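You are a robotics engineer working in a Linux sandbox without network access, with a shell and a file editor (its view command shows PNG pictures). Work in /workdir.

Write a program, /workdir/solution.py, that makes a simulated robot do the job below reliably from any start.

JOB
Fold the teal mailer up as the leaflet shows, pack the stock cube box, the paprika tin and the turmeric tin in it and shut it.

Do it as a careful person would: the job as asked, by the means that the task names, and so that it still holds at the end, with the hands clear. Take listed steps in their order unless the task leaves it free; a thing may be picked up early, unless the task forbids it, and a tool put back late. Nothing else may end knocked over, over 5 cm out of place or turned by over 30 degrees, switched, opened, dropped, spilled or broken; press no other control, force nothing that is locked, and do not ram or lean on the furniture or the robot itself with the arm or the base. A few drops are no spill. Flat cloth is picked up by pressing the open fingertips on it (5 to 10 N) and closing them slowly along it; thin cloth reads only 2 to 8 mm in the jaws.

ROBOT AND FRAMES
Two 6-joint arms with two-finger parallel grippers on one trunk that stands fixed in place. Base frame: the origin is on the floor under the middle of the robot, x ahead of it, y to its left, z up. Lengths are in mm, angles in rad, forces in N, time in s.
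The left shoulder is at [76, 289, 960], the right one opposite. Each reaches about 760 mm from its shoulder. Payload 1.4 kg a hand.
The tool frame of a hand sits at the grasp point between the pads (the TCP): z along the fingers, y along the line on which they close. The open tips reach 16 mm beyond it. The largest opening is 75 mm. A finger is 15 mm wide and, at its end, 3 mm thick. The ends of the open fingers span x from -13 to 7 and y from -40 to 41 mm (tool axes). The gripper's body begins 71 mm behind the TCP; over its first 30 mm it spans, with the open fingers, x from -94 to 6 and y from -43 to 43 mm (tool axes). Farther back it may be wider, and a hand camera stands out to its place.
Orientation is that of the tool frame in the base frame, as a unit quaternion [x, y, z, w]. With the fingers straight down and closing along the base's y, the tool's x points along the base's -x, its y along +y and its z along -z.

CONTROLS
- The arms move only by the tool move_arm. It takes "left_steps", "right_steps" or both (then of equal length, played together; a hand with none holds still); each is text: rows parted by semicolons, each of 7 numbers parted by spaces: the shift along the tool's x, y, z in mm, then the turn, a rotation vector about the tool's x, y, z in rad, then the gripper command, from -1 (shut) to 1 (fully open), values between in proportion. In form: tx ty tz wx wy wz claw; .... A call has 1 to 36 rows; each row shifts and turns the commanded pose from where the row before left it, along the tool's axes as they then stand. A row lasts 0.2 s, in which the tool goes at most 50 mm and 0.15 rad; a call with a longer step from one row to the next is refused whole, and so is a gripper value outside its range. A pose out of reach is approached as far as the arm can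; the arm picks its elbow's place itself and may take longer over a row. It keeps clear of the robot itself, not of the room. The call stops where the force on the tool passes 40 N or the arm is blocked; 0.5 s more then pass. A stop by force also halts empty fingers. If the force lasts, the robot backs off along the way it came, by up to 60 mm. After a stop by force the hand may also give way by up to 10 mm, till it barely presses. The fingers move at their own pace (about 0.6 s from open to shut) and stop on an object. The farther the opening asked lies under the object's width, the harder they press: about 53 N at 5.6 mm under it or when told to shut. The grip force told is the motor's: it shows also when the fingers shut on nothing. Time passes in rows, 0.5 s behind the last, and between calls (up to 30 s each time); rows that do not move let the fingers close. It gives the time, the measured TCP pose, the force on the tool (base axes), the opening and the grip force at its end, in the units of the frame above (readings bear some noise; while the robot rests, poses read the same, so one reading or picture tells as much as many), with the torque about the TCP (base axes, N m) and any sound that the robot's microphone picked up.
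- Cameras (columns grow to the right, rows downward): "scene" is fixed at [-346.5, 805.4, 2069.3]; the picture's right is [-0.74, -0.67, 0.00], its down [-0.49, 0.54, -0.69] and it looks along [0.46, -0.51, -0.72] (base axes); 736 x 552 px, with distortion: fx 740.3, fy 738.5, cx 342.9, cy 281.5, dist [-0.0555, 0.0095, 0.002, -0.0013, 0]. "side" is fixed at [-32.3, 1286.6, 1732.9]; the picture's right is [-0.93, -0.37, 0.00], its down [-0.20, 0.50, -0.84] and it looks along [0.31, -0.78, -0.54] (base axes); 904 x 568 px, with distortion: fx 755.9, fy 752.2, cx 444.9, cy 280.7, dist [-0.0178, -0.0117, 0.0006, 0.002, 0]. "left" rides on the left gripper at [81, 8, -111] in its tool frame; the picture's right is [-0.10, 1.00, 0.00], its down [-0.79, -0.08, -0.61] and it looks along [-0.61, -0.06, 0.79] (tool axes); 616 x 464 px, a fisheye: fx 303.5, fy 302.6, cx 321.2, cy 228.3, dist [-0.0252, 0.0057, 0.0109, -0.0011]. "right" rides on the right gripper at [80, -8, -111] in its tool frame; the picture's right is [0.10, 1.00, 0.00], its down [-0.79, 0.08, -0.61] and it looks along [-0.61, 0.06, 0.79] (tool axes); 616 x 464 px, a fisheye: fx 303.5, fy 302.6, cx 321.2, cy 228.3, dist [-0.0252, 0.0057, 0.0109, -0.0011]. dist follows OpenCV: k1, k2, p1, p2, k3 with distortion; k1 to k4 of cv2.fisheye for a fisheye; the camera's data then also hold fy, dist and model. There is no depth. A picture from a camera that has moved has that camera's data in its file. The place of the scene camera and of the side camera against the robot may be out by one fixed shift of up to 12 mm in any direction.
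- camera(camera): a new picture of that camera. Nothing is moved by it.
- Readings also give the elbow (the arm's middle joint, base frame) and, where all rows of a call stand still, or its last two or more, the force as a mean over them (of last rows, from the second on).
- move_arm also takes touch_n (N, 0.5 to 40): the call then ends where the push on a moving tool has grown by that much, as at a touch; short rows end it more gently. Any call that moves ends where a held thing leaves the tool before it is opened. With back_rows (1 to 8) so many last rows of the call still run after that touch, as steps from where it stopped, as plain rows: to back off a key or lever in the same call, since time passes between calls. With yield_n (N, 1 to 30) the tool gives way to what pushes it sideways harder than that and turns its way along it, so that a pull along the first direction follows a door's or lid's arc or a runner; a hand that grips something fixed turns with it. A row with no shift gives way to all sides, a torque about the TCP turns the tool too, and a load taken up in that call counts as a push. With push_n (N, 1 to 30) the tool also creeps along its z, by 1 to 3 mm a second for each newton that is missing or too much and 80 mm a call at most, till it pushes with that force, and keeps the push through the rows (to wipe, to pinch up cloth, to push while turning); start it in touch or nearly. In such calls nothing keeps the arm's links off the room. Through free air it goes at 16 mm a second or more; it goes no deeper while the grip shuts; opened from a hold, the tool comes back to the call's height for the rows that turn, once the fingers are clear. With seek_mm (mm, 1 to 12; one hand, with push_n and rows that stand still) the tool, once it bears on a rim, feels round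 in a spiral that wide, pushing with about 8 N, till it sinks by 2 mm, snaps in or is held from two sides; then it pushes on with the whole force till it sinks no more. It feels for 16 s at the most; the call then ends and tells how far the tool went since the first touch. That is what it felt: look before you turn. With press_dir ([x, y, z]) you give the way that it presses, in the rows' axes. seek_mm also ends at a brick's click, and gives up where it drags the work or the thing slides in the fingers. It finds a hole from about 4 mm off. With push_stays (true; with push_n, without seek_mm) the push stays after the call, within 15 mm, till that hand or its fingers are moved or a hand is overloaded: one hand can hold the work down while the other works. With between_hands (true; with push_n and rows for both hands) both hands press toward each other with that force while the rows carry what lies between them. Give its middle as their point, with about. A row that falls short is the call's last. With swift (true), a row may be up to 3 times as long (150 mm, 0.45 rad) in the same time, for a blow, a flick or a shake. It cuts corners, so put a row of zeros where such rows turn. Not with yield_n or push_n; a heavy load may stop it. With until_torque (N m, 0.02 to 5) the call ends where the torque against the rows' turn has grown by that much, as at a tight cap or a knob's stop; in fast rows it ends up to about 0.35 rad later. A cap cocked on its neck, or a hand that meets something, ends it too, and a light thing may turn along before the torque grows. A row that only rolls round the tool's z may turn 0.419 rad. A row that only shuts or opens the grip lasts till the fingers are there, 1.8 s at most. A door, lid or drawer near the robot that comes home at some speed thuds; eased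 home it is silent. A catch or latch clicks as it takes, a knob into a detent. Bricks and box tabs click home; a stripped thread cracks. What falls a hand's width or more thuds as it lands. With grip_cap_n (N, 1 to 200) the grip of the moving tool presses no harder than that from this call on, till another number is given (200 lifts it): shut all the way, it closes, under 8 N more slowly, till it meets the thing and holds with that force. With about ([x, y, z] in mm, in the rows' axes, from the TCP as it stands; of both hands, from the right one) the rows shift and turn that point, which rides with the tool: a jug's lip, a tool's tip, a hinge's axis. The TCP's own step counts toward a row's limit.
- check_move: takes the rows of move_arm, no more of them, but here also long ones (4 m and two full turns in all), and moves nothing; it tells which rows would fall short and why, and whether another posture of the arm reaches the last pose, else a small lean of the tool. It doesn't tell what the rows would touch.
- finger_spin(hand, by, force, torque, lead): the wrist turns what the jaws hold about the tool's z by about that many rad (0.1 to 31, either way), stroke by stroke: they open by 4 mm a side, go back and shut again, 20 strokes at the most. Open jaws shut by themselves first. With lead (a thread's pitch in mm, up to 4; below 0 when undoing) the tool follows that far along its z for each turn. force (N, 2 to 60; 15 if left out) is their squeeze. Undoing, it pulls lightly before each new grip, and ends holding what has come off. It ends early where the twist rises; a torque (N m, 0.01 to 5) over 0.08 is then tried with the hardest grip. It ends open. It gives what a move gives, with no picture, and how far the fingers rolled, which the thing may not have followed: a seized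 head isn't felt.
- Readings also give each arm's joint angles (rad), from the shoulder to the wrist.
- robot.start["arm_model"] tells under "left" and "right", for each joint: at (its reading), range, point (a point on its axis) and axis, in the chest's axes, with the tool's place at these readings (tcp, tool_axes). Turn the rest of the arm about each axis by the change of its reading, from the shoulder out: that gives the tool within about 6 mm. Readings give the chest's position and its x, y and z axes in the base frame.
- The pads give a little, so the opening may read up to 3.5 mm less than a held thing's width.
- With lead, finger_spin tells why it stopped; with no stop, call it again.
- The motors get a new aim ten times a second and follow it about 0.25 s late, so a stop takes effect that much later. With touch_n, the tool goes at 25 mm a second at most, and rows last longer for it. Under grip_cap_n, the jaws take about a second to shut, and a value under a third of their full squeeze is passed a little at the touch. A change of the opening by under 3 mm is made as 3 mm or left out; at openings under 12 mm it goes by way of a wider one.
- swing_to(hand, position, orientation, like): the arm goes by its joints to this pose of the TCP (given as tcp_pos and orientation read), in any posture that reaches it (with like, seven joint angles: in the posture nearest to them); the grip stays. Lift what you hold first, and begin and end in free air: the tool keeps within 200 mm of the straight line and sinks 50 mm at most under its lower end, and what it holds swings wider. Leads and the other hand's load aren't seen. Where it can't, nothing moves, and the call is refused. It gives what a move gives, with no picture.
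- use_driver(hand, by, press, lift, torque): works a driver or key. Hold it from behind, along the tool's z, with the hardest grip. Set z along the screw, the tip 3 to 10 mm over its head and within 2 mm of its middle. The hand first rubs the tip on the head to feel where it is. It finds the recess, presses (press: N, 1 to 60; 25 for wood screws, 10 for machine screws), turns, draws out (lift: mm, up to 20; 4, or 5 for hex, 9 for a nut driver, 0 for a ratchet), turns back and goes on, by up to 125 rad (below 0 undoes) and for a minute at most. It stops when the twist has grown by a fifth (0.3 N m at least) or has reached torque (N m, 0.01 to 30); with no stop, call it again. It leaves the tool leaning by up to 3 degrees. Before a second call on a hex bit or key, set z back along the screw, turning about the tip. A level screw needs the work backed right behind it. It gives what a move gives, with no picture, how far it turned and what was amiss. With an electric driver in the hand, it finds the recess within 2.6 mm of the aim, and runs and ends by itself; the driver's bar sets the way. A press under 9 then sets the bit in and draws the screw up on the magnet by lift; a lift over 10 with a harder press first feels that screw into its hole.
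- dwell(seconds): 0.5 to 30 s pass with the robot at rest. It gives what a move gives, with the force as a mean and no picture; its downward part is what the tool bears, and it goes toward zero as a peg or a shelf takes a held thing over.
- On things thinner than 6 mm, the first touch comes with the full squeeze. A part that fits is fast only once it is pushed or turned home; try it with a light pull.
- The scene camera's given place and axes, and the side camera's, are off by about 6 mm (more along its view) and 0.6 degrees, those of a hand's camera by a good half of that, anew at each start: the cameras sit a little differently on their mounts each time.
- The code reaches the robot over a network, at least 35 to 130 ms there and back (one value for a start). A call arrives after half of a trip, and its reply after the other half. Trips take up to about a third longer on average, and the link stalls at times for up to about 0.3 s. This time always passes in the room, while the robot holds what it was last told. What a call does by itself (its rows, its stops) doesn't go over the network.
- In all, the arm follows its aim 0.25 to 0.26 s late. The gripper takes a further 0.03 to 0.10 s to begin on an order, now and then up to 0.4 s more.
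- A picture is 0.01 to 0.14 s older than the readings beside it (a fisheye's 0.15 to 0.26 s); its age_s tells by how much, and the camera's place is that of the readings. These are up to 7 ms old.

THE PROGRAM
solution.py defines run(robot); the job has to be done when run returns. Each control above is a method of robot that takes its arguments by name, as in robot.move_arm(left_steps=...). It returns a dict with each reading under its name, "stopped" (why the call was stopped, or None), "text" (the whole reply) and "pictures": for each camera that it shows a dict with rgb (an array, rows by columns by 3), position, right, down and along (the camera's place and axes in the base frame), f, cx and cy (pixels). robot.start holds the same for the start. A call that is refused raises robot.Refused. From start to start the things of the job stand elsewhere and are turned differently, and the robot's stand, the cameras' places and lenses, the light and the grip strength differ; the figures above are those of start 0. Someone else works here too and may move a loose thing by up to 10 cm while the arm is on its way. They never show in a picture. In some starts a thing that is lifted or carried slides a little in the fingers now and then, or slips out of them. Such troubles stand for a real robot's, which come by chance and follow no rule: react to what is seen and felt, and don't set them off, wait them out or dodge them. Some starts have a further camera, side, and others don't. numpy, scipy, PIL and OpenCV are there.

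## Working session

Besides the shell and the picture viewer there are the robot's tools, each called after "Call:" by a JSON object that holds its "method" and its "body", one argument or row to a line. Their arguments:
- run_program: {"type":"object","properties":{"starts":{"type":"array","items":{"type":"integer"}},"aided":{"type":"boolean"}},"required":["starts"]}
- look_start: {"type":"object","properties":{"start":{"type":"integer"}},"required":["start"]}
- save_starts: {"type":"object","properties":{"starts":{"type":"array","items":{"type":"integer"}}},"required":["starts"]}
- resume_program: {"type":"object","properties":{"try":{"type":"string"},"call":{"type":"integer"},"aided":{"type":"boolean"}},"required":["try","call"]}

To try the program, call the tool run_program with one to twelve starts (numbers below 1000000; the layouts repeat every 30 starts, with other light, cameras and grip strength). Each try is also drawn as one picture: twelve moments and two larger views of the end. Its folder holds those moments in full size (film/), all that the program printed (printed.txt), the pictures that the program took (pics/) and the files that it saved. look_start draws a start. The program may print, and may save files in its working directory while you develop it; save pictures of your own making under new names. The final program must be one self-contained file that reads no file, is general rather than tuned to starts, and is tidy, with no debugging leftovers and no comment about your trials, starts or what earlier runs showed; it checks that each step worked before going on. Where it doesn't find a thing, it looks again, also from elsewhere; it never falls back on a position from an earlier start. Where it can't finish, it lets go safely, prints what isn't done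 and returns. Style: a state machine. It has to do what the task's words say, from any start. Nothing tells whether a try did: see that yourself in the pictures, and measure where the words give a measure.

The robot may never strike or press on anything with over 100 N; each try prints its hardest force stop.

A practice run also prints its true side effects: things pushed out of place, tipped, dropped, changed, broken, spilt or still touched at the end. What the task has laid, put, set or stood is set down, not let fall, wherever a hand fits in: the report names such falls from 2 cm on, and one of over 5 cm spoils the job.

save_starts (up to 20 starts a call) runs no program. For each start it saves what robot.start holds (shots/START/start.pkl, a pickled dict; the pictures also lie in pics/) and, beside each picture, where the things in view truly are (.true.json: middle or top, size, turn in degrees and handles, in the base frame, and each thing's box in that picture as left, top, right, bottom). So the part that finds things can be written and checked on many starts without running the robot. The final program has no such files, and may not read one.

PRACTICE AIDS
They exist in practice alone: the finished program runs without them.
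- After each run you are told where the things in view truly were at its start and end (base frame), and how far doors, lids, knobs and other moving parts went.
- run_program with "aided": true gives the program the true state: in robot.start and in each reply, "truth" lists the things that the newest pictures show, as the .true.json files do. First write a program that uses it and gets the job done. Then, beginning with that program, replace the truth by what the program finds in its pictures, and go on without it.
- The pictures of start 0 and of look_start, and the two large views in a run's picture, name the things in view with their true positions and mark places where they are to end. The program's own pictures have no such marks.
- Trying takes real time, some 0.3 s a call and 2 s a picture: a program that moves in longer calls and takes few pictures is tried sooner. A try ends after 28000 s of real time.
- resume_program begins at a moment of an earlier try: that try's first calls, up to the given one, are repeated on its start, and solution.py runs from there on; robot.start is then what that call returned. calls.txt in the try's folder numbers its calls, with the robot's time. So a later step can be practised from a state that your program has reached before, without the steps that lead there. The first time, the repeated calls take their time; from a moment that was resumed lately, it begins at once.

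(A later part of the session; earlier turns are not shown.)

```bash
cd /workdir; cat src/a_geom.py src/c_arm.py
```

```text
import re
from collections import Counter
from contextlib import suppress
from enum import Enum
from functools import cached_property, lru_cache, partial
from itertools import accumulate, product

import numpy as np
import cv2
from scipy.ndimage import map_coordinates
from scipy.optimize import least_squares
from scipy.spatial import ConvexHull
from scipy.spatial.transform import Rotation


# ---------------------------------------------------------------- geometry

def vec(*values):
    return np.array(values, float)


def unit(v):
    return np.asarray(v, float) / np.linalg.norm(v)


def capped(v, size):
    return v * min(1.0, size / (np.linalg.norm(v) + 1e-9))


def turn(rotvec):
    return cv2.Rodrigues(np.asarray(rotvec, float))[0]


def rotvec(R):
    return Rotation.from_matrix(R).as_rotvec()


def rx(degrees):
    return turn([np.radians(degrees), 0, 0])


def ry(degrees):
    return turn([0, np.radians(degrees), 0])


def rz(degrees):
    return turn([0, 0, np.radians(degrees)])


def pose(R=None, p=(0, 0, 0)):
    T = np.eye(4)
    if R is not None:
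        T[:3, :3] = R
    T[:3, 3] = p
    return T


def nudge(x):
    """The pose made of a shift x[:3] and a rotation vector x[3:6]."""
    return pose(turn(x[3:6]), x[:3])


def inverse(T):
    return pose(T[:3, :3].T, -T[:3, :3].T @ T[:3, 3])


def carry(T, points):
    """Points moved by a pose, or by each of a stack of poses."""
    points = np.asarray(points, float)
    if T.ndim == 2:
        return points @ T[:3, :3].T + T[:3, 3]
    moved = np.atleast_2d(points) @ T[..., :3, :3].swapaxes(-1, -2) + T[..., None, :3, 3]
    return moved[..., 0, :] if points.ndim == 1 else moved


def blend(A, B, t):
    w = rotvec(A[:3, :3].T @ B[:3, :3])
    return pose(A[:3, :3] @ turn(w * t), A[:3, 3] * (1 - t) + B[:3, 3] * t)


def between(A, B, t):
    """The orientation part of the way from one to another."""
    return blend(pose(A), pose(B), float(np.clip(t, 0, 1)))[:3, :3]


def apart(A, B):
    """Distance in mm and angle in rad between two poses."""
    cosine = (np.trace(A[:3, :3].T @ B[:3, :3]) - 1) / 2
    return np.linalg.norm(A[:3, 3] - B[:3, 3]), np.arccos(np.clip(cosine, -1, 1))


def sind(degrees):
    return np.sin(np.radians(degrees))


def cosd(degrees):
    return np.cos(np.radians(degrees))


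# ---------------------------------------------------------------- kinematics

SIDE = {'left': 1, 'right': -1}
OTHER = {'left': 'right', 'right': 'left'}
DOWN = np.diag([-1.0, 1.0, -1.0])
TIP = vec(0, 0, 16)
LIMITS = np.array([[-2.583, 3.019], [-1.536, 2.059], [0.42, 3.054],
                   [-1.536, 1.536], [0.035, 3.107], [-2.059, 2.059]])


class Chain:
    """One arm as built: joint axes with all joints at zero, and both ways of solving it. Poses and joints may come in stacks."""

    def __init__(self, side):
        y = 300.0 * side
        self.side = side
        self.shoulder = vec(60, y, 960)
        self.points = np.array([[60, y, 919], [80, y, 960], [80, y, 1224],
                                [20, y, 1469], [20, y, 1543], [20, y, 1543]])
        self.axes = np.array([[0, 0, -side], [0, 1, 0], [0, 1, 0],
                              [0, 1, 0], [-side, 0, 0], [0, 1, 0]], float)
        self.tool = pose(np.array([[1, 0, 0], [0, 0, -side], [0, side, 0]]),
                         [64, y - 166.3 * side, 1543])
        self.twists = np.zeros((6, 4, 4))
        self.twists[:, :3, :3] = np.cross(np.eye(3), self.axes[:, None])
        self.twists[:, :3, 3] = np.cross(self.points, self.axes)

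    def links(self, q):
        """How each link has moved from where it is with all joints at zero."""
        q = np.asarray(q).T[..., None, None]
        twists = self.twists if q.ndim == 3 else self.twists[:, None]
        return np.array(list(accumulate(np.eye(4) + np.sin(q) * twists + (1 - np.cos(q)) * (twists @ twists), np.matmul)))

    def forward(self, q):
        """The tool's pose, and a point on each joint's axis with its direction."""
        moved = self.links(q)
        R = np.moveaxis(moved, 0, -3)[..., :3, :]
        return (moved[5] @ self.tool, (R[..., :3] @ self.points[..., None])[..., 0] + R[..., 3],
                (R[..., :3] @ self.axes[..., None])[..., 0])

    def solve(self, T):
        """Joint angles for a tool pose; beyond reach the elbow comes out past its limit."""
        (x, y, z, _), upper, lower = T[..., :3, :].T, 264.0, 252.24
        wrist = (T[..., :3, 3] - self.shoulder).T - 44 * x - 166.3 * z
        heading = np.arctan2(wrist[1], wrist[0])
        c, s = np.cos(heading), np.sin(heading)
        lean = np.arccos(np.clip(-self.side * (z[1] * c - z[0] * s), -1, 1))
        pitch = np.arctan2(z[0] * c + z[1] * s, z[2]) % (2 * np.pi)
        r, h = np.hypot(wrist[0], wrist[1]) - 20 - 74 * np.sin(pitch), wrist[2] - 74 * np.cos(pitch)
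        cosine = (r * r + h * h - upper ** 2 - lower ** 2) / (2 * upper * lower)
        bend = np.arccos(np.clip(cosine, -1, 1)) + np.minimum(0, 1 - cosine)
        lift = np.arctan2(r, h) - np.arctan2(lower * np.sin(bend), upper + lower * np.cos(bend))
        elbow = bend + np.arctan2(60, 245)
        level = np.array([c * np.cos(pitch), s * np.cos(pitch), -np.sin(pitch)])
        roll = -self.side * np.arctan2(-(y * level).sum(0), (x * level).sum(0))
        return np.array([-self.side * heading, lift, elbow, pitch - lift - elbow, lean, roll]).T

    def load(self, q):
        """Roughly the torque of the arm's own weight on each joint, in N m."""
        T, points, axes = self.forward(q)
        masses = ((1, (points[1] + points[2]) / 2, 1.2), (2, (points[2] + points[3]) / 2, 0.9),
                  (3, points[4], 0.8), (5, carry(T, (-34, 0, -96)), 0.75))
        torque = np.zeros(6)
        for last, at, kg in masses:
            arm = at - points[:last + 1]
            a = axes[:last + 1]
            torque[:last + 1] += 0.00981 * kg * (a[:, 1] * arm[:, 0] - a[:, 0] * arm[:, 1])
        return torque

    def torques(self, q, push):
        """Joint torques for a force at the fingertips; its fourth entry tells how far off their middle it acts."""
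        T, points, axes = self.forward(q)
        tip = carry(T, TIP) + T[..., :3, 1] * push[..., 3:]
        return (np.cross(axes, tip[..., None, :] - points) * push[..., None, :3]).sum(-1) / 1000


def leeway(q):
    """How far the nearest joint is from its limit, in rad."""
    return np.minimum(q - LIMITS[:, 0], LIMITS[:, 1] - q).min(-1)


# ---------------------------------------------------------------- arms

FRICTION = np.radians([0.22, 0.72, 0.42, 0.30, 0.38, 0.32])
STIFFNESS = vec(80, 80, 80, 40, 15, 15)
FLEX = np.radians([0.04, 0.04, 0.04, 0.3, 0.6, 0.6])
ERROR_SIZE = np.r_[np.radians([1.0, 1.5, 1.5, 3, 3, 5]), [4, 4, 4], np.radians([0.5, 0.5, 0.5]),
                   np.radians([0.01, 0.1, 0.2, 0.4, 0.4, 0.1]), np.radians([0.08] * 6)]


class Trouble(Exception):
    """A step did not work out."""


class Arm:
    """One arm with its calibration. Poses are true poses; joint angles are the motors' readings."""

    def __init__(self, hand, reading):
        self.hand = hand
        self.chain = Chain(SIDE[hand])
        self.errors = np.zeros(len(ERROR_SIZE))
        self.mount = MOUNTS[hand]
        self.note(reading)
        self.rebase()
        self.claw = float(np.clip(self.width / 37.5 - 1, -1, 1))

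    def note(self, reading):
        self.read = pose(Rotation.from_quat(reading[self.hand + '_orientation']).as_matrix(),
                         reading[self.hand + '_tcp_pos'])
        self.q = np.delete(reading[self.hand + '_joint angles'], 2)
        self.width = reading[self.hand + '_gripper_width']
        self.force = vec(*reading[self.hand + '_ft_force'])

    def rebase(self):
        """Take the place where the arm stands for its command."""
        self.sent, self.aim = self.read, self.q.copy()
        self.lead, self.push, self.torque = np.zeros(6), np.zeros(4), np.zeros(6)

    def strain(self):
        """On which side of its play each joint lies, from -1 to 1."""
        return np.clip((self.chain.solve(self.sent) - self.q - self.torque / STIFFNESS) / (0.5 * FRICTION), -1, 1)

    def stand(self, errors):
        return pose(p=self.chain.shoulder) @ nudge(errors[6:12]) @ pose(p=-self.chain.shoulder)

    def true_pose(self, q, strain, errors=None, load=None):
        e = self.errors if errors is None else errors
        load = self.chain.load(q) if load is None else load
        return self.stand(e) @ self.chain.forward(q + e[:6] + e[12:18] * load + e[18:] * strain)[0]

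    def joints_for(self, T, sag=True):
        e = self.errors
        q = self.chain.solve(inverse(self.stand(e)) @ T) - e[:6]
        return q - e[12:18] * self.chain.load(q) if sag else q

    @property
    def now(self):
        return self.true_pose(self.q - FLEX * self.torque, self.strain())

    @property
    def meant(self):
        return self.true_pose(self.aim, np.zeros(6))

    def order(self, q, push):
        """The pose to command so that the joints come to q while the fingertips push with a force."""
        self.lead = np.clip(self.lead + (q - self.aim) / np.radians(0.12), -1, 1)
        self.aim, self.push = q, push
        self.torque = self.chain.torques(q, push)
        return self.chain.forward(q + (FRICTION - self.errors[18:]) * self.lead + self.torque * (1 / STIFFNESS + FLEX))[0]


class Step:
    """A waypoint: a tool pose, the force that the fingertips exert there, and the opening in mm."""

    def __init__(self, T, push=(0, 0, 0), width=None, offset=0.0, speed=None):
        self.T, self.push, self.width, self.speed = T, vec(*push, offset), width, speed

    def changed(self, shift=0.0, force=0.0):
        return Step(pose(self.T[:3, :3], self.T[:3, 3] + shift), self.push[:3] + force, self.width, self.push[3], self.speed)

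    def towards(self, other, t):
        push = self.push + t * (other.push - self.push)
        return Step(blend(self.T, other.T, t), push[:3], self.width + t * (other.width - self.width), push[3], other.speed)

    def tip(self, T=None):
        return carry(self.T if T is None else T, TIP + (0, self.push[3], 0))


class Body:
    """Both arms, moved along paths of true poses."""

    def __init__(self, robot):
        self.robot = robot
        self.reading = robot.start
        self.arms = {hand: Arm(hand, robot.start) for hand in SIDE}
        self.sounds, self.clicks = [], 0

    def __getitem__(self, hand):
        return self.arms[hand]

    def hear(self, reading):
        self.reading = reading
        for arm in self.arms.values():
            arm.note(reading)
        heard = [line for line in reading['text'].split('\n') if 'heard' in line]
        self.sounds += heard
        self.clicks += ' '.join(heard).count('click')

    def dwell(self, seconds):
        self.hear(self.robot.dwell(seconds=seconds))

    def play(self, rows, **options):
        """Play rows of (joints, push, claw) for one hand or both. Something slipping from the fingers does not end them."""
        orders = [{hand: (arm.order(*rows[hand][i][:2]), rows[hand][i][2]) if hand in rows else (arm.sent, arm.claw)
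                   for hand, arm in self.arms.items()} for i in range(len(next(iter(rows.values()))))]
        slips = 0
        while orders:
            text, left_after = {hand: [] for hand in SIDE}, []
            while len(left_after) < 36 and (not left_after or left_after[-1]):
                rest = left_after[-1] if left_after else orders
                gaps = [apart(self[hand].sent, T) for hand, (T, _) in rest[0].items()]
                parts = int(max(max(mm / 48, rad / 0.145) for mm, rad in gaps)) + 1
                for hand, (T, claw) in rest[0].items():
                    arm, T = self[hand], blend(self[hand].sent, T, 1 / parts)
                    D = inverse(arm.sent) @ T
                    text[hand].append(' '.join(f'{v:.5f}' for v in (*D[:3, 3], *rotvec(D[:3, :3]), claw)))
                    arm.sent, arm.claw = T, claw
                left_after.append(rest[parts == 1:])
            self.hear(self.robot.move_arm(**{hand + '_steps': ';'.join(text[hand]) for hand in SIDE}, **options))
            short = [line for line in self.reading['text'].split('\n') if 'out of reach' in line]
            stop = short[0] if short else self.reading['stopped']
            slipped = re.search(r'row (\d+).*left the tool', stop or '')
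            if slipped and slips < 5:
                slips, orders = slips + 1, ([orders] + left_after)[int(slipped[1]) - 1]
                for arm in self.arms.values():
                    arm.sent = arm.read
            elif stop:
                for arm in self.arms.values():
                    arm.rebase()
                raise Trouble(stop)
            else:
                orders = left_after[-1]

    def move(self, paths, speed=90, spin=0.6, by_joints=False, **options):
        """Take hands through lists of waypoints, in step with each other."""
        paths = {hand: [s if isinstance(s, Step) else Step(s) for s in (p if isinstance(p, list) else [p])]
                 for hand, p in paths.items()}
        rows = {hand: [] for hand in paths}
        last = {hand: (self[hand].meant, self[hand].aim, self[hand].push, self[hand].claw) for hand in paths}
        for i in range(max(map(len, paths.values()))):
            goals = {hand: path[min(i, len(path) - 1)] for hand, path in paths.items()}
            count = 1
            for hand, goal in goals.items():
                mm, rad = apart(last[hand][0], goal.T)
                newton = np.linalg.norm((goal.push - last[hand][2])[:3])
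                pace = goal.speed or speed
                count = max(count, int(np.ceil(max((mm + newton) / pace, rad / spin, newton / 15) / 0.2)) + 3 * by_joints)
            for hand, goal in goals.items():
                T, q, push, claw = last[hand]
                end = self[hand].joints_for(goal.T)
                shut = claw if goal.width is None else float(np.clip(goal.width / 37.5 - 1, -1, 1))
                for t in np.arange(1, count + 1) / count:
                    joints = q + (end - q) * t * t * (3 - 2 * t) if by_joints else self[hand].joints_for(blend(T, goal.T, t))
                    if leeway(joints) < min(0.0, leeway(q)):
                        raise Trouble(f'the {hand} hand cannot reach {np.round(goal.T[:3, 3])}')
                    rows[hand].append((joints, push + (goal.push - push) * t, claw + (shut - claw) * t))
                last[hand] = (goal.T, end, goal.push, shut)
        self.play(rows, **options)

    def look(self, camera):
        view = View(self.robot.camera(camera=camera)['pictures'][camera])
        view.name = camera
        if camera in SIDE:
            arm = self[camera]
            view.q, view.strain, view.width = arm.q.copy(), arm.strain(), arm.width
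            view.pose = arm.now @ arm.mount
        return view
```

```bash
cd /workdir; cat src/e_model.py src/f_room.py
```

```text
# ---------------------------------------------------------------- the mailer

def mirror(points):
    return [(u, -v) for u, v in points[::-1]]


def cut_panels():
    """Name: parent, hinge and outline of each panel in the flat blank (u to the lid, v to the left)."""
    panels = {}

    def add(name, parent, origin, heading, outline):
        panels[name] = (parent, pose(rz(heading), (*origin, 1.5)), np.array(outline, float))

    for name, parent, u, half in (
            ('floor', None, 0, [(-59, 98.2), (59, 98.2)]),
            ('front', 'floor', -59, [(-107, 3), (-110, 7), (-117, 10), (-117, 95), (-59, 95)]),
            ('back', 'floor', 59, [(59, 95), (117, 95)]),
            ('lid', 'back', 117, [(117, 88), (231.5, 88)]),
            ('flap', 'lid', 231.5, [(231.5, 83), (265, 83), (277, 77), (283, 63)])):
        add(name, parent, (u, 0), 180 * (u < 0), half + mirror(half))
    ear = [(64, 95), (64, 148), (66, 150), (99, 150), (112, 127), (114.5, 95)]
    for name, parent, v, outline in (
            ('front ear', 'front', 95, [(-u, v) for u, v in ear[::-1]]),
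            ('back ear', 'back', 95, ear),
            ('outer', 'floor', 98.2, [(-60, 98.2), (-60, 156.3), (60, 156.3), (60, 98.2)]),
            ('top', 'outer', 156.3, [(-57, 156.3), (-56, 163.2), (56, 163.2), (57, 156.3)]),
            ('inner', 'top', 163.2, [(-56, 163.2), (-53, 219), (53, 219), (56, 163.2)]),
            ('wing', 'lid', 87, [(121, 87), (125, 101), (135, 114), (150, 126), (167, 136), (207, 136), (224, 87)])):
        for hand, s in SIDE.items():
            add(f'{hand} {name}', parent if parent in panels else f'{hand} {parent}', (0, s * v), 90 * s,
                outline if s > 0 else mirror(outline))
    return panels


PANELS = cut_panels()


@lru_cache(4096)
def creased(name, angle):
    """How a panel is moved against its parent when their crease is folded by an angle."""
    hinge = PANELS[name][1]
    return hinge @ pose(ry(-angle)) @ inverse(hinge)


def rim(outline, spacing):
    """Points round an outline, with the direction of the edge at each."""
    points, along = [], []
    for a, b in zip(outline, np.roll(outline, -1, 0)):
        count = int(np.ceil(np.linalg.norm(b - a) / spacing))
        points += list(a + np.arange(count)[:, None] / count * (b - a))
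        along += [unit(b - a)] * count
    return np.array(points), np.array(along)


def cover(outline, height):
    """Points on an outline and spread over its inside."""
    low, high = outline.min(0), outline.max(0)
    grid = [(u, v) for u in np.arange(low[0] + 9, high[0], 13) for v in np.arange(low[1] + 9, high[1], 13)
            if cv2.pointPolygonTest(outline.astype(np.float32), (float(u), float(v)), True) > 4]
    points = np.vstack([rim(outline, 6)[0], np.reshape(grid, (-1, 2))])
    return np.c_[points, np.full(len(points), height)]


COVERS = {name: cover(panel[2], 1.5) for name, panel in PANELS.items()}


class Mailer:
    """Where the mailer is (x, y, yaw in degrees) and how far each panel is folded."""

    def __init__(self, place, angles=None, yielding=(), raised=np.eye(4)):
        self.place, self.yielding, self.raised = vec(*place), yielding, raised
        self.angles = dict(angles or dict.fromkeys(PANELS, 0.0))
        self.frame = frame_of(self.place) @ raised
        self.folds, self.variants, self.berth = {None: self.frame}, {}, None

    def variant(self, place, changes, yielding, raised):
        key = (tuple(place), tuple(changes.items()), yielding, raised.tobytes())
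        if key not in self.variants:
            self.variants[key] = Mailer(place, {**self.angles, **changes}, yielding, raised)
        return self.variants[key]

    def bent(self, changes, yielding=()):
        """The same mailer with other angles; yielding panels are ones that a finger may push aside."""
        return self.variant(self.place, changes, yielding, self.raised)

    def moved(self, place, lift=0.0):
        return self.variant(place, {}, self.yielding, pose(p=(0, 0, lift)))

    def tipped(self, name, angle):
        """The same mailer tipped up about a crease of its floor, with the panel beyond it left on the table."""
        hinge = PANELS[name][1]
        return self.variant(self.place, {name: angle}, ('flap',), hinge @ pose(ry(angle)) @ inverse(hinge))

    def fold(self, name):
        """The pose that takes a panel from the flat blank to where it is in the room."""
        if name not in self.folds:
            self.folds[name] = self.fold(PANELS[name][0]) @ creased(name, self.angles[name])
        return self.folds[name]

    def spot(self, name, u, v, w=0.0):
        """A point of a panel: w is 0 on its outer face and 3 on its inner face."""
        return carry(self.fold(name), (u, v, w))

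    def inward(self, name):
        return self.fold(name)[:3, 2]

    def way(self, u, v, w):
        return self.frame[:3, :3] @ vec(u, v, w)

    def holds(self, point):
        u, v, w = carry(inverse(self.frame), point)
        return abs(u) < 52 and abs(v) < 85 and w < 55

    @cached_property
    def cloud(self):
        return np.vstack([carry(self.fold(name), COVERS[name]) for name in PANELS if name not in self.yielding])

    @cached_property
    def tall(self):
        return self.cloud[::3][self.cloud[::3, 2] > TABLE + 45]


# ---------------------------------------------------------------- keeping clear

def block(xs, ys, zs):
    return list(product(xs, ys, zs))


def faces(corners):
    return np.unique(ConvexHull(corners).equations.round(4), axis=0)


FINGERTIP = np.array(block((-5, 6), (0, 3), (16,)), float)
FINGER = np.vstack([FINGERTIP, block((-33, 6), (0, 10), (-21,)), block((-75, 6), (0, 26), (-62,)), block((-75, 6), (0, 26), (-71,))])
PALM = np.array(block((-94, -60, -27, 6), (-43, 0, 43), (-56, -101)), float)
CAMERA = np.array(block((74, 102), (-20, 0, 20), (-95, -138)) + block((0,), (-8, 8), (-117, -130)), float)
SOLIDS = [faces(FINGER), faces(PALM), faces(CAMERA)]
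FINGER_SKIN = np.vstack([FINGER[k:k + 4] + t * (FINGER[k + 4:k + 8] - FINGER[k:k + 4]) for k in (0, 4) for t in (0.25, 0.5, 0.75, 1)])
FINGER_BALLS = np.array([(4, 1, 18, 5), (5, 10, -21, 5), (-33, 10, -17, 5), (-4, 27, -62, 5),
                         (-62, 17, -47, 6), (-93, 18, -58, 5)], float)
HAND_BALLS = np.array([(x, s * y, z, r) for s in (-1, 1) for x, y, z, r in
                       ((1, 38, -80, 4), (-93, 32, -79, 7), (-40, 42, -89, 6), (-22, 12, -86, 26), (-66, 12, -86, 26))]
                      + [(90, 0, -126, 18), (86, 0, -102, 9), (48, 0, -123, 9), (17, 0, -124, 8),
                         (-45, 0, -122, 32), (-45, 0, -157, 32)], float)
WRIST_BALLS = np.array([(17, 7, 1538, 41), (-46, 1, 1541, 36), (13, 0, 1482, 47)], float)
FOREARM_BALLS = np.array([(15, -6, 1467, 44), (31, -3, 1422, 28), (28, 0, 1390, 30), (28, 0, 1360, 31),
                          (33, -10, 1310, 34), (38, -30, 1266, 40)], float)
UPPER_BALLS = np.array([(80, 0, 960, 48), (78, 0, 1011, 48), (80, 4, 1075, 48), (86, 4, 1132, 47), (75, 28, 1237, 88)], float)
RADII = np.concatenate([b[:, 3] for b in (UPPER_BALLS, FINGER_BALLS, FINGER_BALLS, HAND_BALLS, WRIST_BALLS, FOREARM_BALLS)])
TRUNK_FRONT, TRUNK_HIGH = 161.0, 867.0
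CLEARANCE = vec(2, 16, 14, 16, 18, 18, 14, 8)
EXCUSED, REGAINED = vec(0.5, 0.5, 0.5, 0.1, 0.05, 0.05, 0.5, 0.5), vec(30, 30, 30, 40, 50, 50, 30, 30)


def on_hand(T, width, finger, body):
    """Points of both fingers and of the hand's body, for a stack of poses and openings."""
    local = np.vstack([finger, finger * (1, -1, 1), body])
    side = np.r_[np.ones(len(finger)), -np.ones(len(finger)), np.zeros(len(body))]
    return carry(T, local) + (width[:, None] * side / 2)[..., None] * T[:, None, :3, 1]


def balls(chain, q, width):
    """Centres of the balls that stand for an arm and its hand, for a stack of joint angles and openings."""
    moved = chain.links(q)
    upper, wrist, forearm = (carry(moved[link], (part[:, :3] + (0, 300, 0)) * (1, chain.side, 1))
                             for link, part in ((1, UPPER_BALLS), (3, WRIST_BALLS), (2, FOREARM_BALLS)))
    return np.concatenate([upper, on_hand(moved[5] @ chain.tool, width, FINGER_BALLS[:, :3], HAND_BALLS[:, :3]), wrist, forearm], 1)


def distances(a, b):
    squares = (a * a).sum(-1)[..., None] + (b * b).sum(-1)[..., None, :] - 2 * a @ b.swapaxes(-1, -2)
    return np.sqrt(np.maximum(squares, 0))


def gap_between(a, b):
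    return (distances(a, b) - RADII[:, None] - RADII).min((-1, -2))


def gap_to_points(T, width, points, ease):
    """The hand's distance from points; near the fingertips, which are meant to touch, it counts as more."""
    P = T[:3, :3].T @ (points - T[:3, 3]).T
    P = P[:, (np.abs(P[1]) < 85) & (np.abs(P[0]) < 125) & (P[2] < 40) & (P[2] > -165)]
    if not P.size:
        return 25.0
    Q = np.array([P[0], np.abs(P[1]) - width / 2, P[2]])
    gaps = [(F[:, :3] @ X + F[:, 3:]).max(0) for X, F in zip((Q, P, P), SOLIDS)]
    gaps[0] += np.maximum(0, ease * (1 - np.sqrt(Q[0] ** 2 + Q[1] ** 2 + (Q[2] - TIP[2]) ** 2) / 32))
    return min(g.min() for g in gaps)


def outside(a, b):
    """Signed distance from a square corner, given the distances from its two sides."""
    return np.hypot(np.maximum(a, 0), np.maximum(b, 0)) + np.minimum(np.maximum(a, b), 0)


def gap_to_trunk(centres):
    """An arm's distance from the trunk, from the mast on it, and from its own upper arm."""
    x, y, z = np.moveaxis(centres, -1, 0)
    trunk = (np.minimum(outside(x - TRUNK_FRONT, z - TRUNK_HIGH) - 4, np.hypot(x + 25, y) - 30) - RADII).min(-1)
    own = distances(centres[..., :5, :], centres[..., 5:33, :]) - RADII[:5, None] - RADII[5:33]
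    return np.minimum(trunk, own.min((-1, -2)) - 5)


def strangeness(x):
    """The misfit of a value that lies x spreads from the usual."""
    return x * np.sqrt(0.25 + x * x / 4)


class Blocked(Trouble):
    """A hand finds no way to a place."""


class Thing:
    """An upright prism: the pose of its middle, its half sizes, and a radius by which its outline is rounded out."""

    def __init__(self, T, half, radius=0.0):
        self.T, self.half, self.radius = T, vec(*half), radius

    def at(self, T):
        return Thing(T, self.half, self.radius)

    def gap_in_plan(self, points):
        d = np.abs((points[..., :2] - self.T[:2, 3]) @ self.T[:2, :2]) - self.half[:2]
        return outside(d[..., 0], d[..., 1]) - self.radius

    def gap(self, points):
        return outside(self.gap_in_plan(points), np.abs(points[..., 2] - self.T[2, 3]) - self.half[2])


class Room:
    """What the arms have to keep clear of: the leaflet beyond far, the table from its edge on, and the things on it."""

    def __init__(self, body):
        self.body = body
        self.edge, self.far = 0.0, 900.0
        self.board, self.goods, self.in_hand = None, {}, None

    @property
    def things(self):
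        return [thing for name, thing in (('board', self.board), *self.goods.items()) if thing and name != self.in_hand]

    def gaps(self, hand, T, q, width, mailers, ease):
        """For a stack of poses the margins in mm (joint limits, trunk, leaflet, table, mailer, things), and the arm's balls."""
        centres = balls(self.body[hand].chain, q, width)
        card = [min(gap_to_points(T[k], width[k], m.cloud, ease) - 1.5, (distances(centres[k, -11:], m.tall) - RADII[-11:, None]).min(initial=25))
                for k, m in enumerate(mailers)]
        skin = on_hand(T, width, np.vstack([FINGERTIP, FINGER_SKIN]), np.vstack([PALM, CAMERA]))
        things = np.min([thing.gap(skin).min(1) for thing in self.things] + [np.full(len(T), 25.0)], 0)
        leaflet = (self.far + 0.4 * (centres[..., 2] - TABLE) - centres[..., 0] - RADII).min(1) + 5
        table = on_hand(T, width, FINGER[4:], np.vstack([PALM, CAMERA]))[..., 2].min(1) - TABLE - 3
        return np.c_[120 * leeway(q), gap_to_trunk(centres), leaflet, table, card, things], centres

    def ordered(self, hand, steps):
        """The arm's balls at the poses that are commanded for steps, which is what the robot's own guard goes by."""
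        arm = self.body[hand]
        q = arm.joints_for(np.array([step.T for step in steps]), False)
        q = q + arm.chain.torques(q, np.array([step.push for step in steps])) * (1 / STIFFNESS + FLEX)
        return balls(arm.chain, q, np.array([step.width for step in steps]))

    def standing(self, hand):
        """The balls of an arm at rest: where it is, and where it is commanded to be."""
        arm = self.body[hand]
        return balls(arm.chain, np.array([arm.aim, arm.chain.solve(arm.sent)]), np.full(2, arm.width))

    def berth(self, mailer):
        """How well the mailer lies: on the table, and clear of the leaflet and of the board."""
        if mailer.berth is None:
            points = mailer.bent({}).cloud[::2]
            low = points[points[:, 2] < TABLE + 45]
            mailer.berth = min(mailer.place[0] - self.edge - 20, self.far + 8 - points[:, 0].max(), self.board.gap_in_plan(low).min() - 8)
        return mailer.berth

    def margins(self, moments):
        """A row of margins for each moment, which is a mailer and the steps that one hand or both are at."""
        out, both, arms = np.full((len(moments), 16), 25.0), [len(steps) == 2 for _, steps in moments], []
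        for column, hand in zip((0, 7), SIDE):
            rows = [k for k, (_, steps) in enumerate(moments) if hand in steps]
            if rows:
                steps = [moments[k][1][hand] for k in rows]
                T, width = np.array([step.T for step in steps]), np.array([step.width for step in steps])
                gaps, centres = self.gaps(hand, T, self.body[hand].joints_for(T, False), width, [moments[k][0] for k in rows], 20.0)
                orders, tips = self.ordered(hand, steps), carry(T, TIP)
                gaps[:, 1] = np.minimum(gaps[:, 1], gap_to_trunk(orders))
                pressing = (np.array([step.push[2] for step in steps]) < -4) & (tips[:, 2] < TABLE + 15)
                out[rows, column:column + 7] = np.c_[gaps, np.where(pressing, tips[:, 0] - self.edge - 4, 25)]
                arms.append(np.array([centres, orders])[:, np.take(both, rows)])
        if any(both):
            out[both, 14] = gap_between(*arms).min(0) - 8
        out[:, 15] = [self.berth(mailer) for mailer, _ in moments]
        return out

    def best(self, build, free, first=None, tries=4, enough=5.0):
        """Choose free values, given as (usual, spread), so that the moments built from them keep clear.
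        Gives a cost, the least margin and the values."""
        (usual, spread), rng = np.array(list(free.values()), float).T, np.random.default_rng(0)

        def tried(x):
            margins = self.margins(list(build(dict(zip(free, usual + spread * x)))))
            tight = np.maximum(0, 14 - margins.ravel()) / 7
            misfit = np.r_[strangeness(x), tight * (0.25 + 0.5 * tight) * (4 / (3 + len(margins))) ** 0.5]
            return misfit @ misfit, margins.min(), x, misfit

        def descend(x):
            now, damping, stalls = tried(x), 0.3, 0
            while now[0] > 0.3 and stalls < 2:
                before, _, x, misfit = now
                steps = rng.choice((-0.08, 0.08), len(x))
                slopes = np.array([tried(x + dx)[3] - misfit for dx in np.diag(steps)]) / steps[:, None]
                for _ in range(4):
                    trial = tried(x - capped(np.linalg.solve(slopes @ slopes.T + damping * np.eye(len(x)), slopes @ misfit), 1.5))
                    if trial[0] < before:
                        now, damping = trial, damping / 2.5
                        break
                    damping = min(5 * damping, 100)
                stalls += now[0] > 0.96 * before
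            return now
        found = descend(([(first or {}).get(key, value[0]) for key, value in free.items()] - usual) / spread)
        for _ in range(tries - 1):
            if found[0] > enough:
                found = min(found, descend(0.6 * found[2] + 0.7 * rng.normal(size=len(free))), key=lambda end: end[0])
        return found[0], found[1], dict(zip(free, usual + spread * found[2]))

    def route(self, hand, goal, width, mailer, load=0.0):
        """Poses by which a hand, with a load of some radius, gets to a goal by its joints: trees grow from both ends till they meet."""
        arm, other, rng = self.body[hand], self.standing(OTHER[hand]), np.random.default_rng(0)
        ends = np.array([arm.aim, arm.joints_for(goal)])
        sag = [end - arm.joints_for(arm.true_pose(end, np.zeros(6)), False) for end in ends]

        def placed(q):
            return arm.true_pose(q, np.zeros(6))

        def margins(q):
            T, found = arm.stand(arm.errors) @ arm.chain.forward(q + arm.errors[:6] - np.mean(sag, 0))[0], []
            for opening in {round(width / 4) * 4, round(arm.width / 4) * 4}:
                gaps, centres = self.gaps(hand, T, q, np.full(len(q), opening), [mailer] * len(q), 0.0)
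                if load:
                    gaps[:, 4] = np.minimum(gaps[:, 4], distances(T[:, :3, 3], mailer.cloud).min(1) - load)
                    gaps[:, 5] = np.min([gaps[:, 5]] + [thing.gap(T[:, :3, 3]) - load for thing in self.things], 0)
                found.append(np.c_[gaps, gap_between(centres[:, None], other) - 6])
            return np.min(found, 0)
        at_ends = margins(ends) - 2

        def reach(a, b):
            count = 1 + int(np.abs(b - a).max() / 0.05)
            for first in range(0, count, 12):
                q = a + (b - a) * np.arange(first + 1, min(first + 12, count) + 1)[:, None] / count
                eased = [least + REGAINED * np.maximum(0, np.abs(q - end).max(1)[:, None] - EXCUSED) for end, least in zip(ends, at_ends)]
                blocked = (margins(q) < np.minimum(CLEARANCE, np.minimum(*eased))).any(1)
                if blocked.any():
                    return (first + blocked.argmax()) / count
            return 1.0
        trees, path = ([[ends[0]]], [[ends[1]]]), list(ends) if reach(*ends) == 1 else None
        for attempt in range(0 if path else 900):
            k = attempt % 2
            branch = trees[k][int(len(trees[k]) * rng.random() ** 0.6)]
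            T = placed(branch[-1])
            R = between(T[:3, :3], placed(ends[1 - k])[:3, :3], rng.uniform(-0.5, 0.6))
            q = arm.joints_for(pose(R, T[:3, 3] + rng.normal(size=3) * 70 + (0, 40 * SIDE[hand], 40)))
            if len(branch) == 1 and attempt % 6 < 4:
                q = arm.joints_for(pose(T[:3, :3], T[:3, 3] + rng.normal(size=3) * 15 + rng.random(2) @ [-90 * T[:3, 2], (0, 0, 90)]))
            q = branch[-1] + reach(branch[-1], q) * (q - branch[-1])
            if np.abs(q - branch[-1]).max() > 0.08:
                trees[k].append(branch + [q])
                near = min(trees[1 - k], key=lambda way: np.linalg.norm(way[-1] - q))
                if reach(q, near[-1]) == 1:
                    path = (branch + [q] + near[::-1])[::1 - 2 * k]
                    break
        if path is None:
            raise Blocked(f'no clear way for the {hand} hand')
        vias, i = [], 0
        while i < len(path) - 1:
            i = next(n for n in range(len(path) - 1, i, -1) if n == i + 1 or reach(path[i], path[n]) == 1)
            vias.append(placed(path[i]))
        return vias[:-1] + [goal]
```

```bash
cd /workdir; cat src/g_hands.py
```

```text
# ---------------------------------------------------------------- working with the hands

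UP = vec(0, 0, 1)
LEVEL = vec(1, 1, 0)
HOLDING = 14.0
GRIP = 25.0
HOME, HOME_SPREAD = vec(420, 60, 0), vec(50, 120, 18)
EASY, UNEASY, WORTH_MOVING, TIGHTEST = 5.0, 7.0, 3.5, -7.0


class Misplaced(Exception):
    """The mailer lies badly for a step. The argument is a better place."""


class Moved(Trouble):
    """Something is no longer where it was seen."""


def attitude(mailer, heading, back, left):
    """A hand that points down, is turned by a heading and then leans to the mailer's back and left."""
    return mailer.frame[:3, :3] @ turn(np.radians([-left, back, 0])) @ rz(heading) @ DOWN


def touching(R, point, towards, width=0.0, finger=0):
    """The pose in which the shut tips, or the tip of one finger (+1 or -1), bear on a point from a direction."""
    corners = FINGERTIP + (0, width / 2, 0)
    corners = (corners * (1, finger, 1) if finger else np.vstack([corners, corners * (1, -1, 1)])) @ R.T
    middle = corners.mean(0)
    return pose(R, point - middle - towards * ((corners - middle) @ towards).max())


def beneath(T, mailer, name):
    """The pose of a shut hand, lowered away from a panel till the panel's edge just lies on the fingers."""
    points = carry(mailer.fold(name), COVERS[name] - (0, 0, 1.5))
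    for _ in range(12):
        gap = gap_to_points(T, 0.0, points, 0.0)
        if gap > -0.3:
            break
        T = shifted(T, 1.1 * gap * mailer.inward(name))
    return T


def edgewise(lean, facing):
    """A hand that points along a panel's -u, turned in the panel's plane, with a finger on either face."""
    return rz(lean) @ np.array([[0, 0, -1], [-facing, 0, 0], [0, facing, 0]])


def astride(mailer, name, r, along, lean, tilt, facing, gap, push=(0, 0, 0)):
    """The step that has one fingertip on a folding panel, r from its crease, and the other a gap behind its parent."""
    parent, hinge, _ = PANELS[name]
    F, point = mailer.fold(parent) @ hinge, carry(mailer.fold(name) @ hinge, (r, along, -1.5))
    R = F[:3, :3] @ ry(lean) @ edgewise(0, facing) @ ry(-tilt)
    width = np.clip(((point - F[:3, 3]) @ F[:3, 2] + 1.5 + gap) / cosd(lean), 0, 75)
    return Step(touching(R, point, mailer.inward(name), width, facing), push, width, facing * width / 2)


def lowest(T, width):
    """The height of the lowest corner of the fingertips."""
    corners = FINGERTIP + (0, width / 2, 0)
    return carry(T, np.vstack([corners, corners * (1, -1, 1)]))[:, 2].min()


def shifted(T, by):
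    return pose(p=by) @ T


def about(T, axis, degrees):
    """The turn about an axis through the origin of a pose."""
    return pose(turn(np.radians(degrees) * axis), T[:3, 3]) @ pose(p=-T[:3, 3])


def drawn_back(T, mm):
    return T @ pose(p=(0, 0, -mm))


def holder(hand, heading, back, out, spread=(35, 15, 15)):
    """Free values for the attitude of a hand that holds something down."""
    s = SIDE[hand]
    return dict(zip(('hold heading', 'hold back', 'hold left'), zip((s * heading, back, s * out), spread)))


def holding(m, p, u, v, w=3.0):
    """Steps that bring the shut tips down on a spot: above it, just over it, and pressing."""
    T = touching(attitude(m, p['hold heading'], p['hold back'], p['hold left']), m.spot('floor', u, v, w), -UP)
    return [Step(shifted(drawn_back(T, 50), 8 * UP), width=0.0), Step(shifted(T, 4 * UP), width=0.0, speed=70),
            Step(T, -HOLDING * UP, width=0.0, speed=25)]


def on_floor(m, p, v):
    return holding(m, p, np.clip(p['hold u'], -42, 42), np.clip(v, -76, 76))


def by_flap(hand, facing, p, mailers):
    """Steps of a hand that takes the flap: clear of it, holding it in each pose of the mailer, and clear again."""
    grip = pose(edgewise(SIDE[hand] * p['grip lean'], facing), (261, SIDE[hand] * p['grip v'], 1.5))
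    poses = [m.fold('flap') @ grip for m in mailers]
    return [Step(T, width=width) for T, width in zip([drawn_back(poses[0], 55), *poses, drawn_back(poses[-1], 55)],
                                                     [56.0, 56.0] + [0.0] * (len(poses) - 2) + [56.0, 56.0])]


class Script:
    """The path of a working hand by phases, each a list of (mailer, step), and the steps of the hand that holds."""

    def __init__(self, hand, hold, inward, bearing, outward, alone=(), finish=()):
        self.hand, self.hold, self.alone, self.finish = hand, hold, alone, finish
        self.inward, self.bearing, self.outward = inward, bearing, outward

    def __iter__(self):
        path = [*self.inward, *self.bearing, *self.finish, *self.outward]
        for k, (m, step) in enumerate(path):
            yield m, {self.hand: step, **({OTHER[self.hand]: self.hold[2 * (0 < k < len(path) - 1)]} if self.hold else {})}
        for m, step in self.alone:
            yield m, {self.hand: step}


class Hands:
    """Planned moves of the two hands round the mailer."""

    def __init__(self, body):
        self.body, self.room, self.mailer = body, Room(body), None
        self.go, self.may_move = body.move, True

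    def follow(self, hand, vias, width):
        self.go({hand: [Step(T, width=width) for T in vias + vias[-1:]]}, speed=170, spin=0.6, by_joints=True, grip_cap_n=GRIP)

    def travel(self, hand, goal, width):
        vias = self.room.route(hand, goal, width, self.mailer)
        self.follow(hand, vias, width)
        return vias

    def rest(self, hand):
        s = SIDE[hand]
        place = vec(290, s * max(s * self.mailer.place[1] + 270, 230), 950)
        return self.travel(hand, pose(rz(-45 * s) @ ry(-5) @ DOWN, place), 0.0)

    def in_way(self, hand, steps):
        """How near the other arm stands to where these steps take a hand."""
        return gap_between(self.room.ordered(hand, steps), self.room.standing(OTHER[hand])[1]).min()

    def arrive(self, goals):
        """Take hands to their steps, first the one whose place is free."""
        order = sorted(goals, key=lambda hand: -min(self.in_way(hand, [goals[hand]]), 40))
        if self.in_way(order[0], [goals[order[0]]]) < 14:
            self.rest(OTHER[order[0]])
        for hand in order:
            try:
                self.travel(hand, goals[hand].T, goals[hand].width)
            except Blocked:
                self.rest(OTHER[hand])
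                self.travel(hand, goals[hand].T, goals[hand].width)
                if hand != order[0]:
                    self.travel(order[0], goals[order[0]].T, goals[order[0]].width)

    def make_room(self, hand, steps):
        if self.in_way(hand, steps) < 25:
            self.rest(OTHER[hand])

    def lean_apart(self):
        """Tip hands that have come too close away from each other, each about its fingertips."""
        for hand, arm in self.body.arms.items():
            T, wrist = arm.now, (-44, 0, -166)
            if self.in_way(hand, [Step(T, width=arm.width)]) < 12:
                axis = unit(np.cross(-T[:3, 2], carry(T, wrist) - carry(self.body[OTHER[hand]].now, wrist)))
                with suppress(Trouble):
                    self.go({hand: Step(about(T @ pose(p=TIP), axis, 8) @ T, width=min(75.0, arm.width + 8) * (arm.width > 1.2))}, spin=0.3)

    def back_off(self):
        """Let go of whatever card the fingers hold, and draw both hands back along their fingers."""
        order = sorted(SIDE, key=lambda hand: self.body[hand].width < 1.2)
        for arm in self.body.arms.values():
            arm.rebase()
        self.lean_apart()
        for hand in order:
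            arm = self.body[hand]
            width = min(75.0, arm.width + 20) * (arm.width > 1.2)
            if gap_to_points(arm.now, arm.width, np.vstack([self.mailer.cloud, arm.now[:3, 3] * LEVEL + TABLE * UP]), 0.0) < 22:
                for out, up in ((70, 15), (45, 5), (0, 45), (20, 0)):
                    with suppress(Trouble):
                        self.go({hand: [Step(arm.now, width=width)] * 3 + [Step(shifted(drawn_back(arm.now, out), up * UP))]}, speed=60)
                        break

    def plan(self, ways, movable=True, mailer=None):
        """The best of several ways, each a builder of moments with its free values. It may call for a better place."""
        m = mailer or self.mailer

        def search(placing, first=None):
            found = []
            for build, free in ways:
                def made(p):
                    return build(m.moved([p[key] for key in placing]) if placing else m, p)
                cost, margin, p = self.room.best(made, {**free, **placing}, first)
                found.append((cost, margin, p, made(p)))
                if cost < EASY:
                    break
            return min(found, key=lambda way: way[0])
        cost, margin, p, moments = search({})
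        self.moments = list(moments)
        self.note(f'plan {cost:.1f} m{margin:.1f} ' + ' '.join(f'{v:.0f}' for v in p.values()))
        cost += np.sum(strangeness((m.place - HOME) / HOME_SPREAD) ** 2)
        if movable and self.may_move and cost > UNEASY:
            placing = dict(zip(('x', 'y', 'yaw'), zip(HOME, HOME_SPREAD)))
            there = search(placing)
            if there[0] > 2 * EASY:
                there = min(there, search(placing, dict(zip(placing, m.place))), key=lambda way: way[0])
            self.note(f'plan there {there[0]:.1f} m{there[1]:.1f} ' + ' '.join(f'{v:.0f}' for v in there[2].values()))
            if 1.2 * there[0] + WORTH_MOVING < cost:
                raise Misplaced(vec(*(there[2][key] for key in placing)))
        if margin < TIGHTEST:
            raise Trouble('there is no room for the hands')
        return moments

    def confirm(self):
        pass

    def take(self, hand, T):
        self.go({hand: [Step(T), *[Step(T, width=w) for w in (40, 25, 12, 0, 0, 0)]]}, speed=70)
        self.note(f'took w{self.body[hand].width:.1f}')
        if not 1.0 < self.body[hand].width < 6:
            raise Trouble('the fingers did not shut on the card')

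    def release(self, hand, at, above):
        self.go({hand: [Step(at), Step(at), *[Step(at, width=w) for w in (15, 40, 56, 56)], Step(above, speed=90)]}, speed=30, spin=0.2)

    def carry_to(self, place):
        """Take the mailer by its flap to another place, or as far towards it as one hand can."""
        m, grip = self.mailer, {'grip lean': (25, 25), 'grip v': (15, 22)}

        def way(hand, facing, goal):
            def build(m, p):
                m = m.bent({}, ('flap',))
                stops = [m, *(m.moved(m.place + t * (goal - m.place), 8) for t in (0, 0.33, 0.67, 1)), m.moved(goal)]
                return [(stop, {hand: step}) for stop, step in zip(stops[:1] + stops + stops[-1:], by_flap(hand, facing, p, stops))]
            return build, grip
        hands = sorted(SIDE, key=lambda hand: -SIDE[hand] * (m.place[1] + place[1]))
        moments = self.plan_towards(place, lambda goal: [way(hand, facing * SIDE[hand], goal) for facing in (1, -1) for hand in hands])
        hand, steps = next(iter(moments[0][1])), [step for _, steps in moments for step in steps.values()]
        self.make_room(hand, steps)
        self.arrive({hand: steps[0]})
        self.confirm()
        self.take(hand, steps[1].T)
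        self.go({hand: steps[2:-2]}, speed=60, spin=0.25)
        self.note('carried')
        self.release(hand, steps[-2].T, steps[-1].T)
        self.mailer = Mailer(moments[-1][0].place, m.angles)

    def plan_towards(self, place, ways):
        for share in (1, 0.6, 0.3):
            try:
                moments = self.plan(ways(self.mailer.place + share * (place - self.mailer.place)), False)
            except Trouble:
                continue
            if self.room.margins(moments).min() > -2 or share < 0.5:
                return moments
        raise Trouble('the mailer cannot be moved')

    def fold(self, script, finish):
        """One hand holds the mailer; the other goes in, bears on the card, dwells and comes out.
        For a last stretch that the bearing hand does alone, the holding hand steps out of the card's way."""
        hand, other, down, alone, outward = script.hand, OTHER[script.hand], script.hold, script.alone, script.outward
        inward, bearing = script.inward, script.bearing
        self.arrive({other: down[0], hand: inward[0][1]})
        self.confirm()
        self.go({other: down[1:]})
        table = self.enter(hand, [step for _, step in inward[1:]])
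        slid, reached = self.bear(hand, [step.changed(table) for _, step in inward[-1:] + bearing], down[2])
        down, alone = [step.changed(slid) for step in down], [step.changed(slid) for _, step in alone]
        if reached < len(bearing) - 1.5:
            way_in = (inward[:1] + bearing)[int(reached)::-1]
            alone, outward = [], [(m, Step(step.T, width=step.width)) for m, step in way_in]
            finish = 0.5
        if alone:
            self.mailer = Mailer(self.mailer.place + slid, bearing[-1][0].angles)
            self.go({hand: alone[1]})
            self.go({other: down[1::-1]})
            self.note('let go')
            try:
                vias = self.rest(other)
            except Blocked:
                vias = None
            else:
                self.bear(hand, alone[1:])
        if callable(finish):
            slid = finish(hand, down[2]) - bearing[-1][1].tip()
        else:
            self.body.dwell(finish)
        self.note('held')
        if alone:
            if vias:
                self.bear(hand, [step.changed(force=-0.7 * step.push[:3]) for step in alone[::-1]])
                self.follow(other, vias[-2::-1] + [down[0].T], 0.0)
            self.go({other: down[1:]})
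            self.note('back')
        self.go({hand: [step.changed(slid) for _, step in outward], other: down[2]}, speed=70)
        self.go({other: down[1::-1]})
        self.mailer = Mailer(outward[-1][0].place + slid * LEVEL, outward[-1][0].angles)

    def fold_alone(self, script, seconds):
        """One hand goes in, bears on the card, dwells and comes out; the mailer's own footing takes the load."""
        hand = script.hand
        self.make_room(hand, [steps[hand] for _, steps in script])
        self.arrive({hand: script.inward[0][1]})
        self.confirm()
        self.go({hand: [step for _, step in script.inward[1:]]}, speed=60)
        self.bear(hand, [step for _, step in script.inward[-1:] + script.bearing])
        self.body.dwell(seconds)
        self.note('held')
        self.go({hand: [step for _, step in script.outward]}, speed=60)
        self.mailer = Mailer(self.mailer.place, script.outward[-1][0].angles)

    def bear(self, hand, steps, hold=None):
        """Follow steps against the card's spring, pushing harder where the hand lags. Gives how far the mailer slid and the hand got."""
        arm, holder, last = self.body[hand], self.body[OTHER[hand]], len(steps) - 1
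        pin, slid, extra, done, way, weight = hold and hold.tip(holder.now), np.zeros(3), np.zeros(3), 0.0, np.zeros(3), 0.0
        for _ in range(last + 6):
            aim = min(done + 1, last)
            k = min(int(aim - 1e-6), last - 1)
            stride = steps[k + 1].tip() - steps[k].tip()
            length = max(np.linalg.norm(stride), 1.0)
            extra, way = turn(np.cross(way, stride / length)) @ extra, stride / length
            step = steps[k].towards(steps[k + 1], aim - k).changed(slid, extra)
            weight = np.clip(weight + 0.6 * (holder.force[2] - HOLDING - 1), -5, 8)
            counter = capped(-0.4 * step.push[:3] * LEVEL - 0.15 * slid, 0.25 * HOLDING) + weight * UP
            self.go({hand: step, OTHER[hand]: hold.changed(force=counter)} if hold else {hand: step}, speed=60)
            moved = (hold.tip(holder.now) - pin) * LEVEL if hold else slid
            lag, slid = step.tip() - step.tip(arm.now) + moved - slid, moved
            self.note(f'{aim:.1f} lag{np.round(self.mailer.frame[:3, :3].T @ lag)} P{np.round(self.mailer.frame[:3, :3].T @ step.push[:3])} H{holder.force[2]:.0f} s{np.linalg.norm(slid):.0f}' + (f' w{arm.width:.0f}/{step.width:.0f}' if 0 < step.width < 75 else ''))
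            done = aim - np.clip((lag @ way - 4) / length, 0, 0.8)
            extra = capped(0.85 * extra + 0.13 * lag, 7.0)
            if aim == last and lag @ way < 3:
                break
        return slid, done

    def enter(self, hand, steps):
        """Go in. A step that dips under the table's top feels its height; the steps after it skim over that."""
        arm, table, trim = self.body[hand], None, 0.0
        for step in steps:
            depth = TABLE - lowest(step.T, step.width)
            self.go({hand: step.changed(((table or 0.0) + trim) * UP)}, speed=50)
            height = lowest(arm.now, step.width) - TABLE
            if table is not None:
                self.note(f'enter h{height - table:.1f} table {table:.1f} off{np.round(self.mailer.frame[:3, :3].T @ (step.tip(arm.now) - step.tip()))} F{arm.force[2]:.0f}')
            if depth > 1:
                table = height
            elif table is not None:
                trim = np.clip(trim - 0.7 * (height - table + depth), -2, 2)
        return (table or 0.0) * UP

    def note(self, tag):
        pass
```

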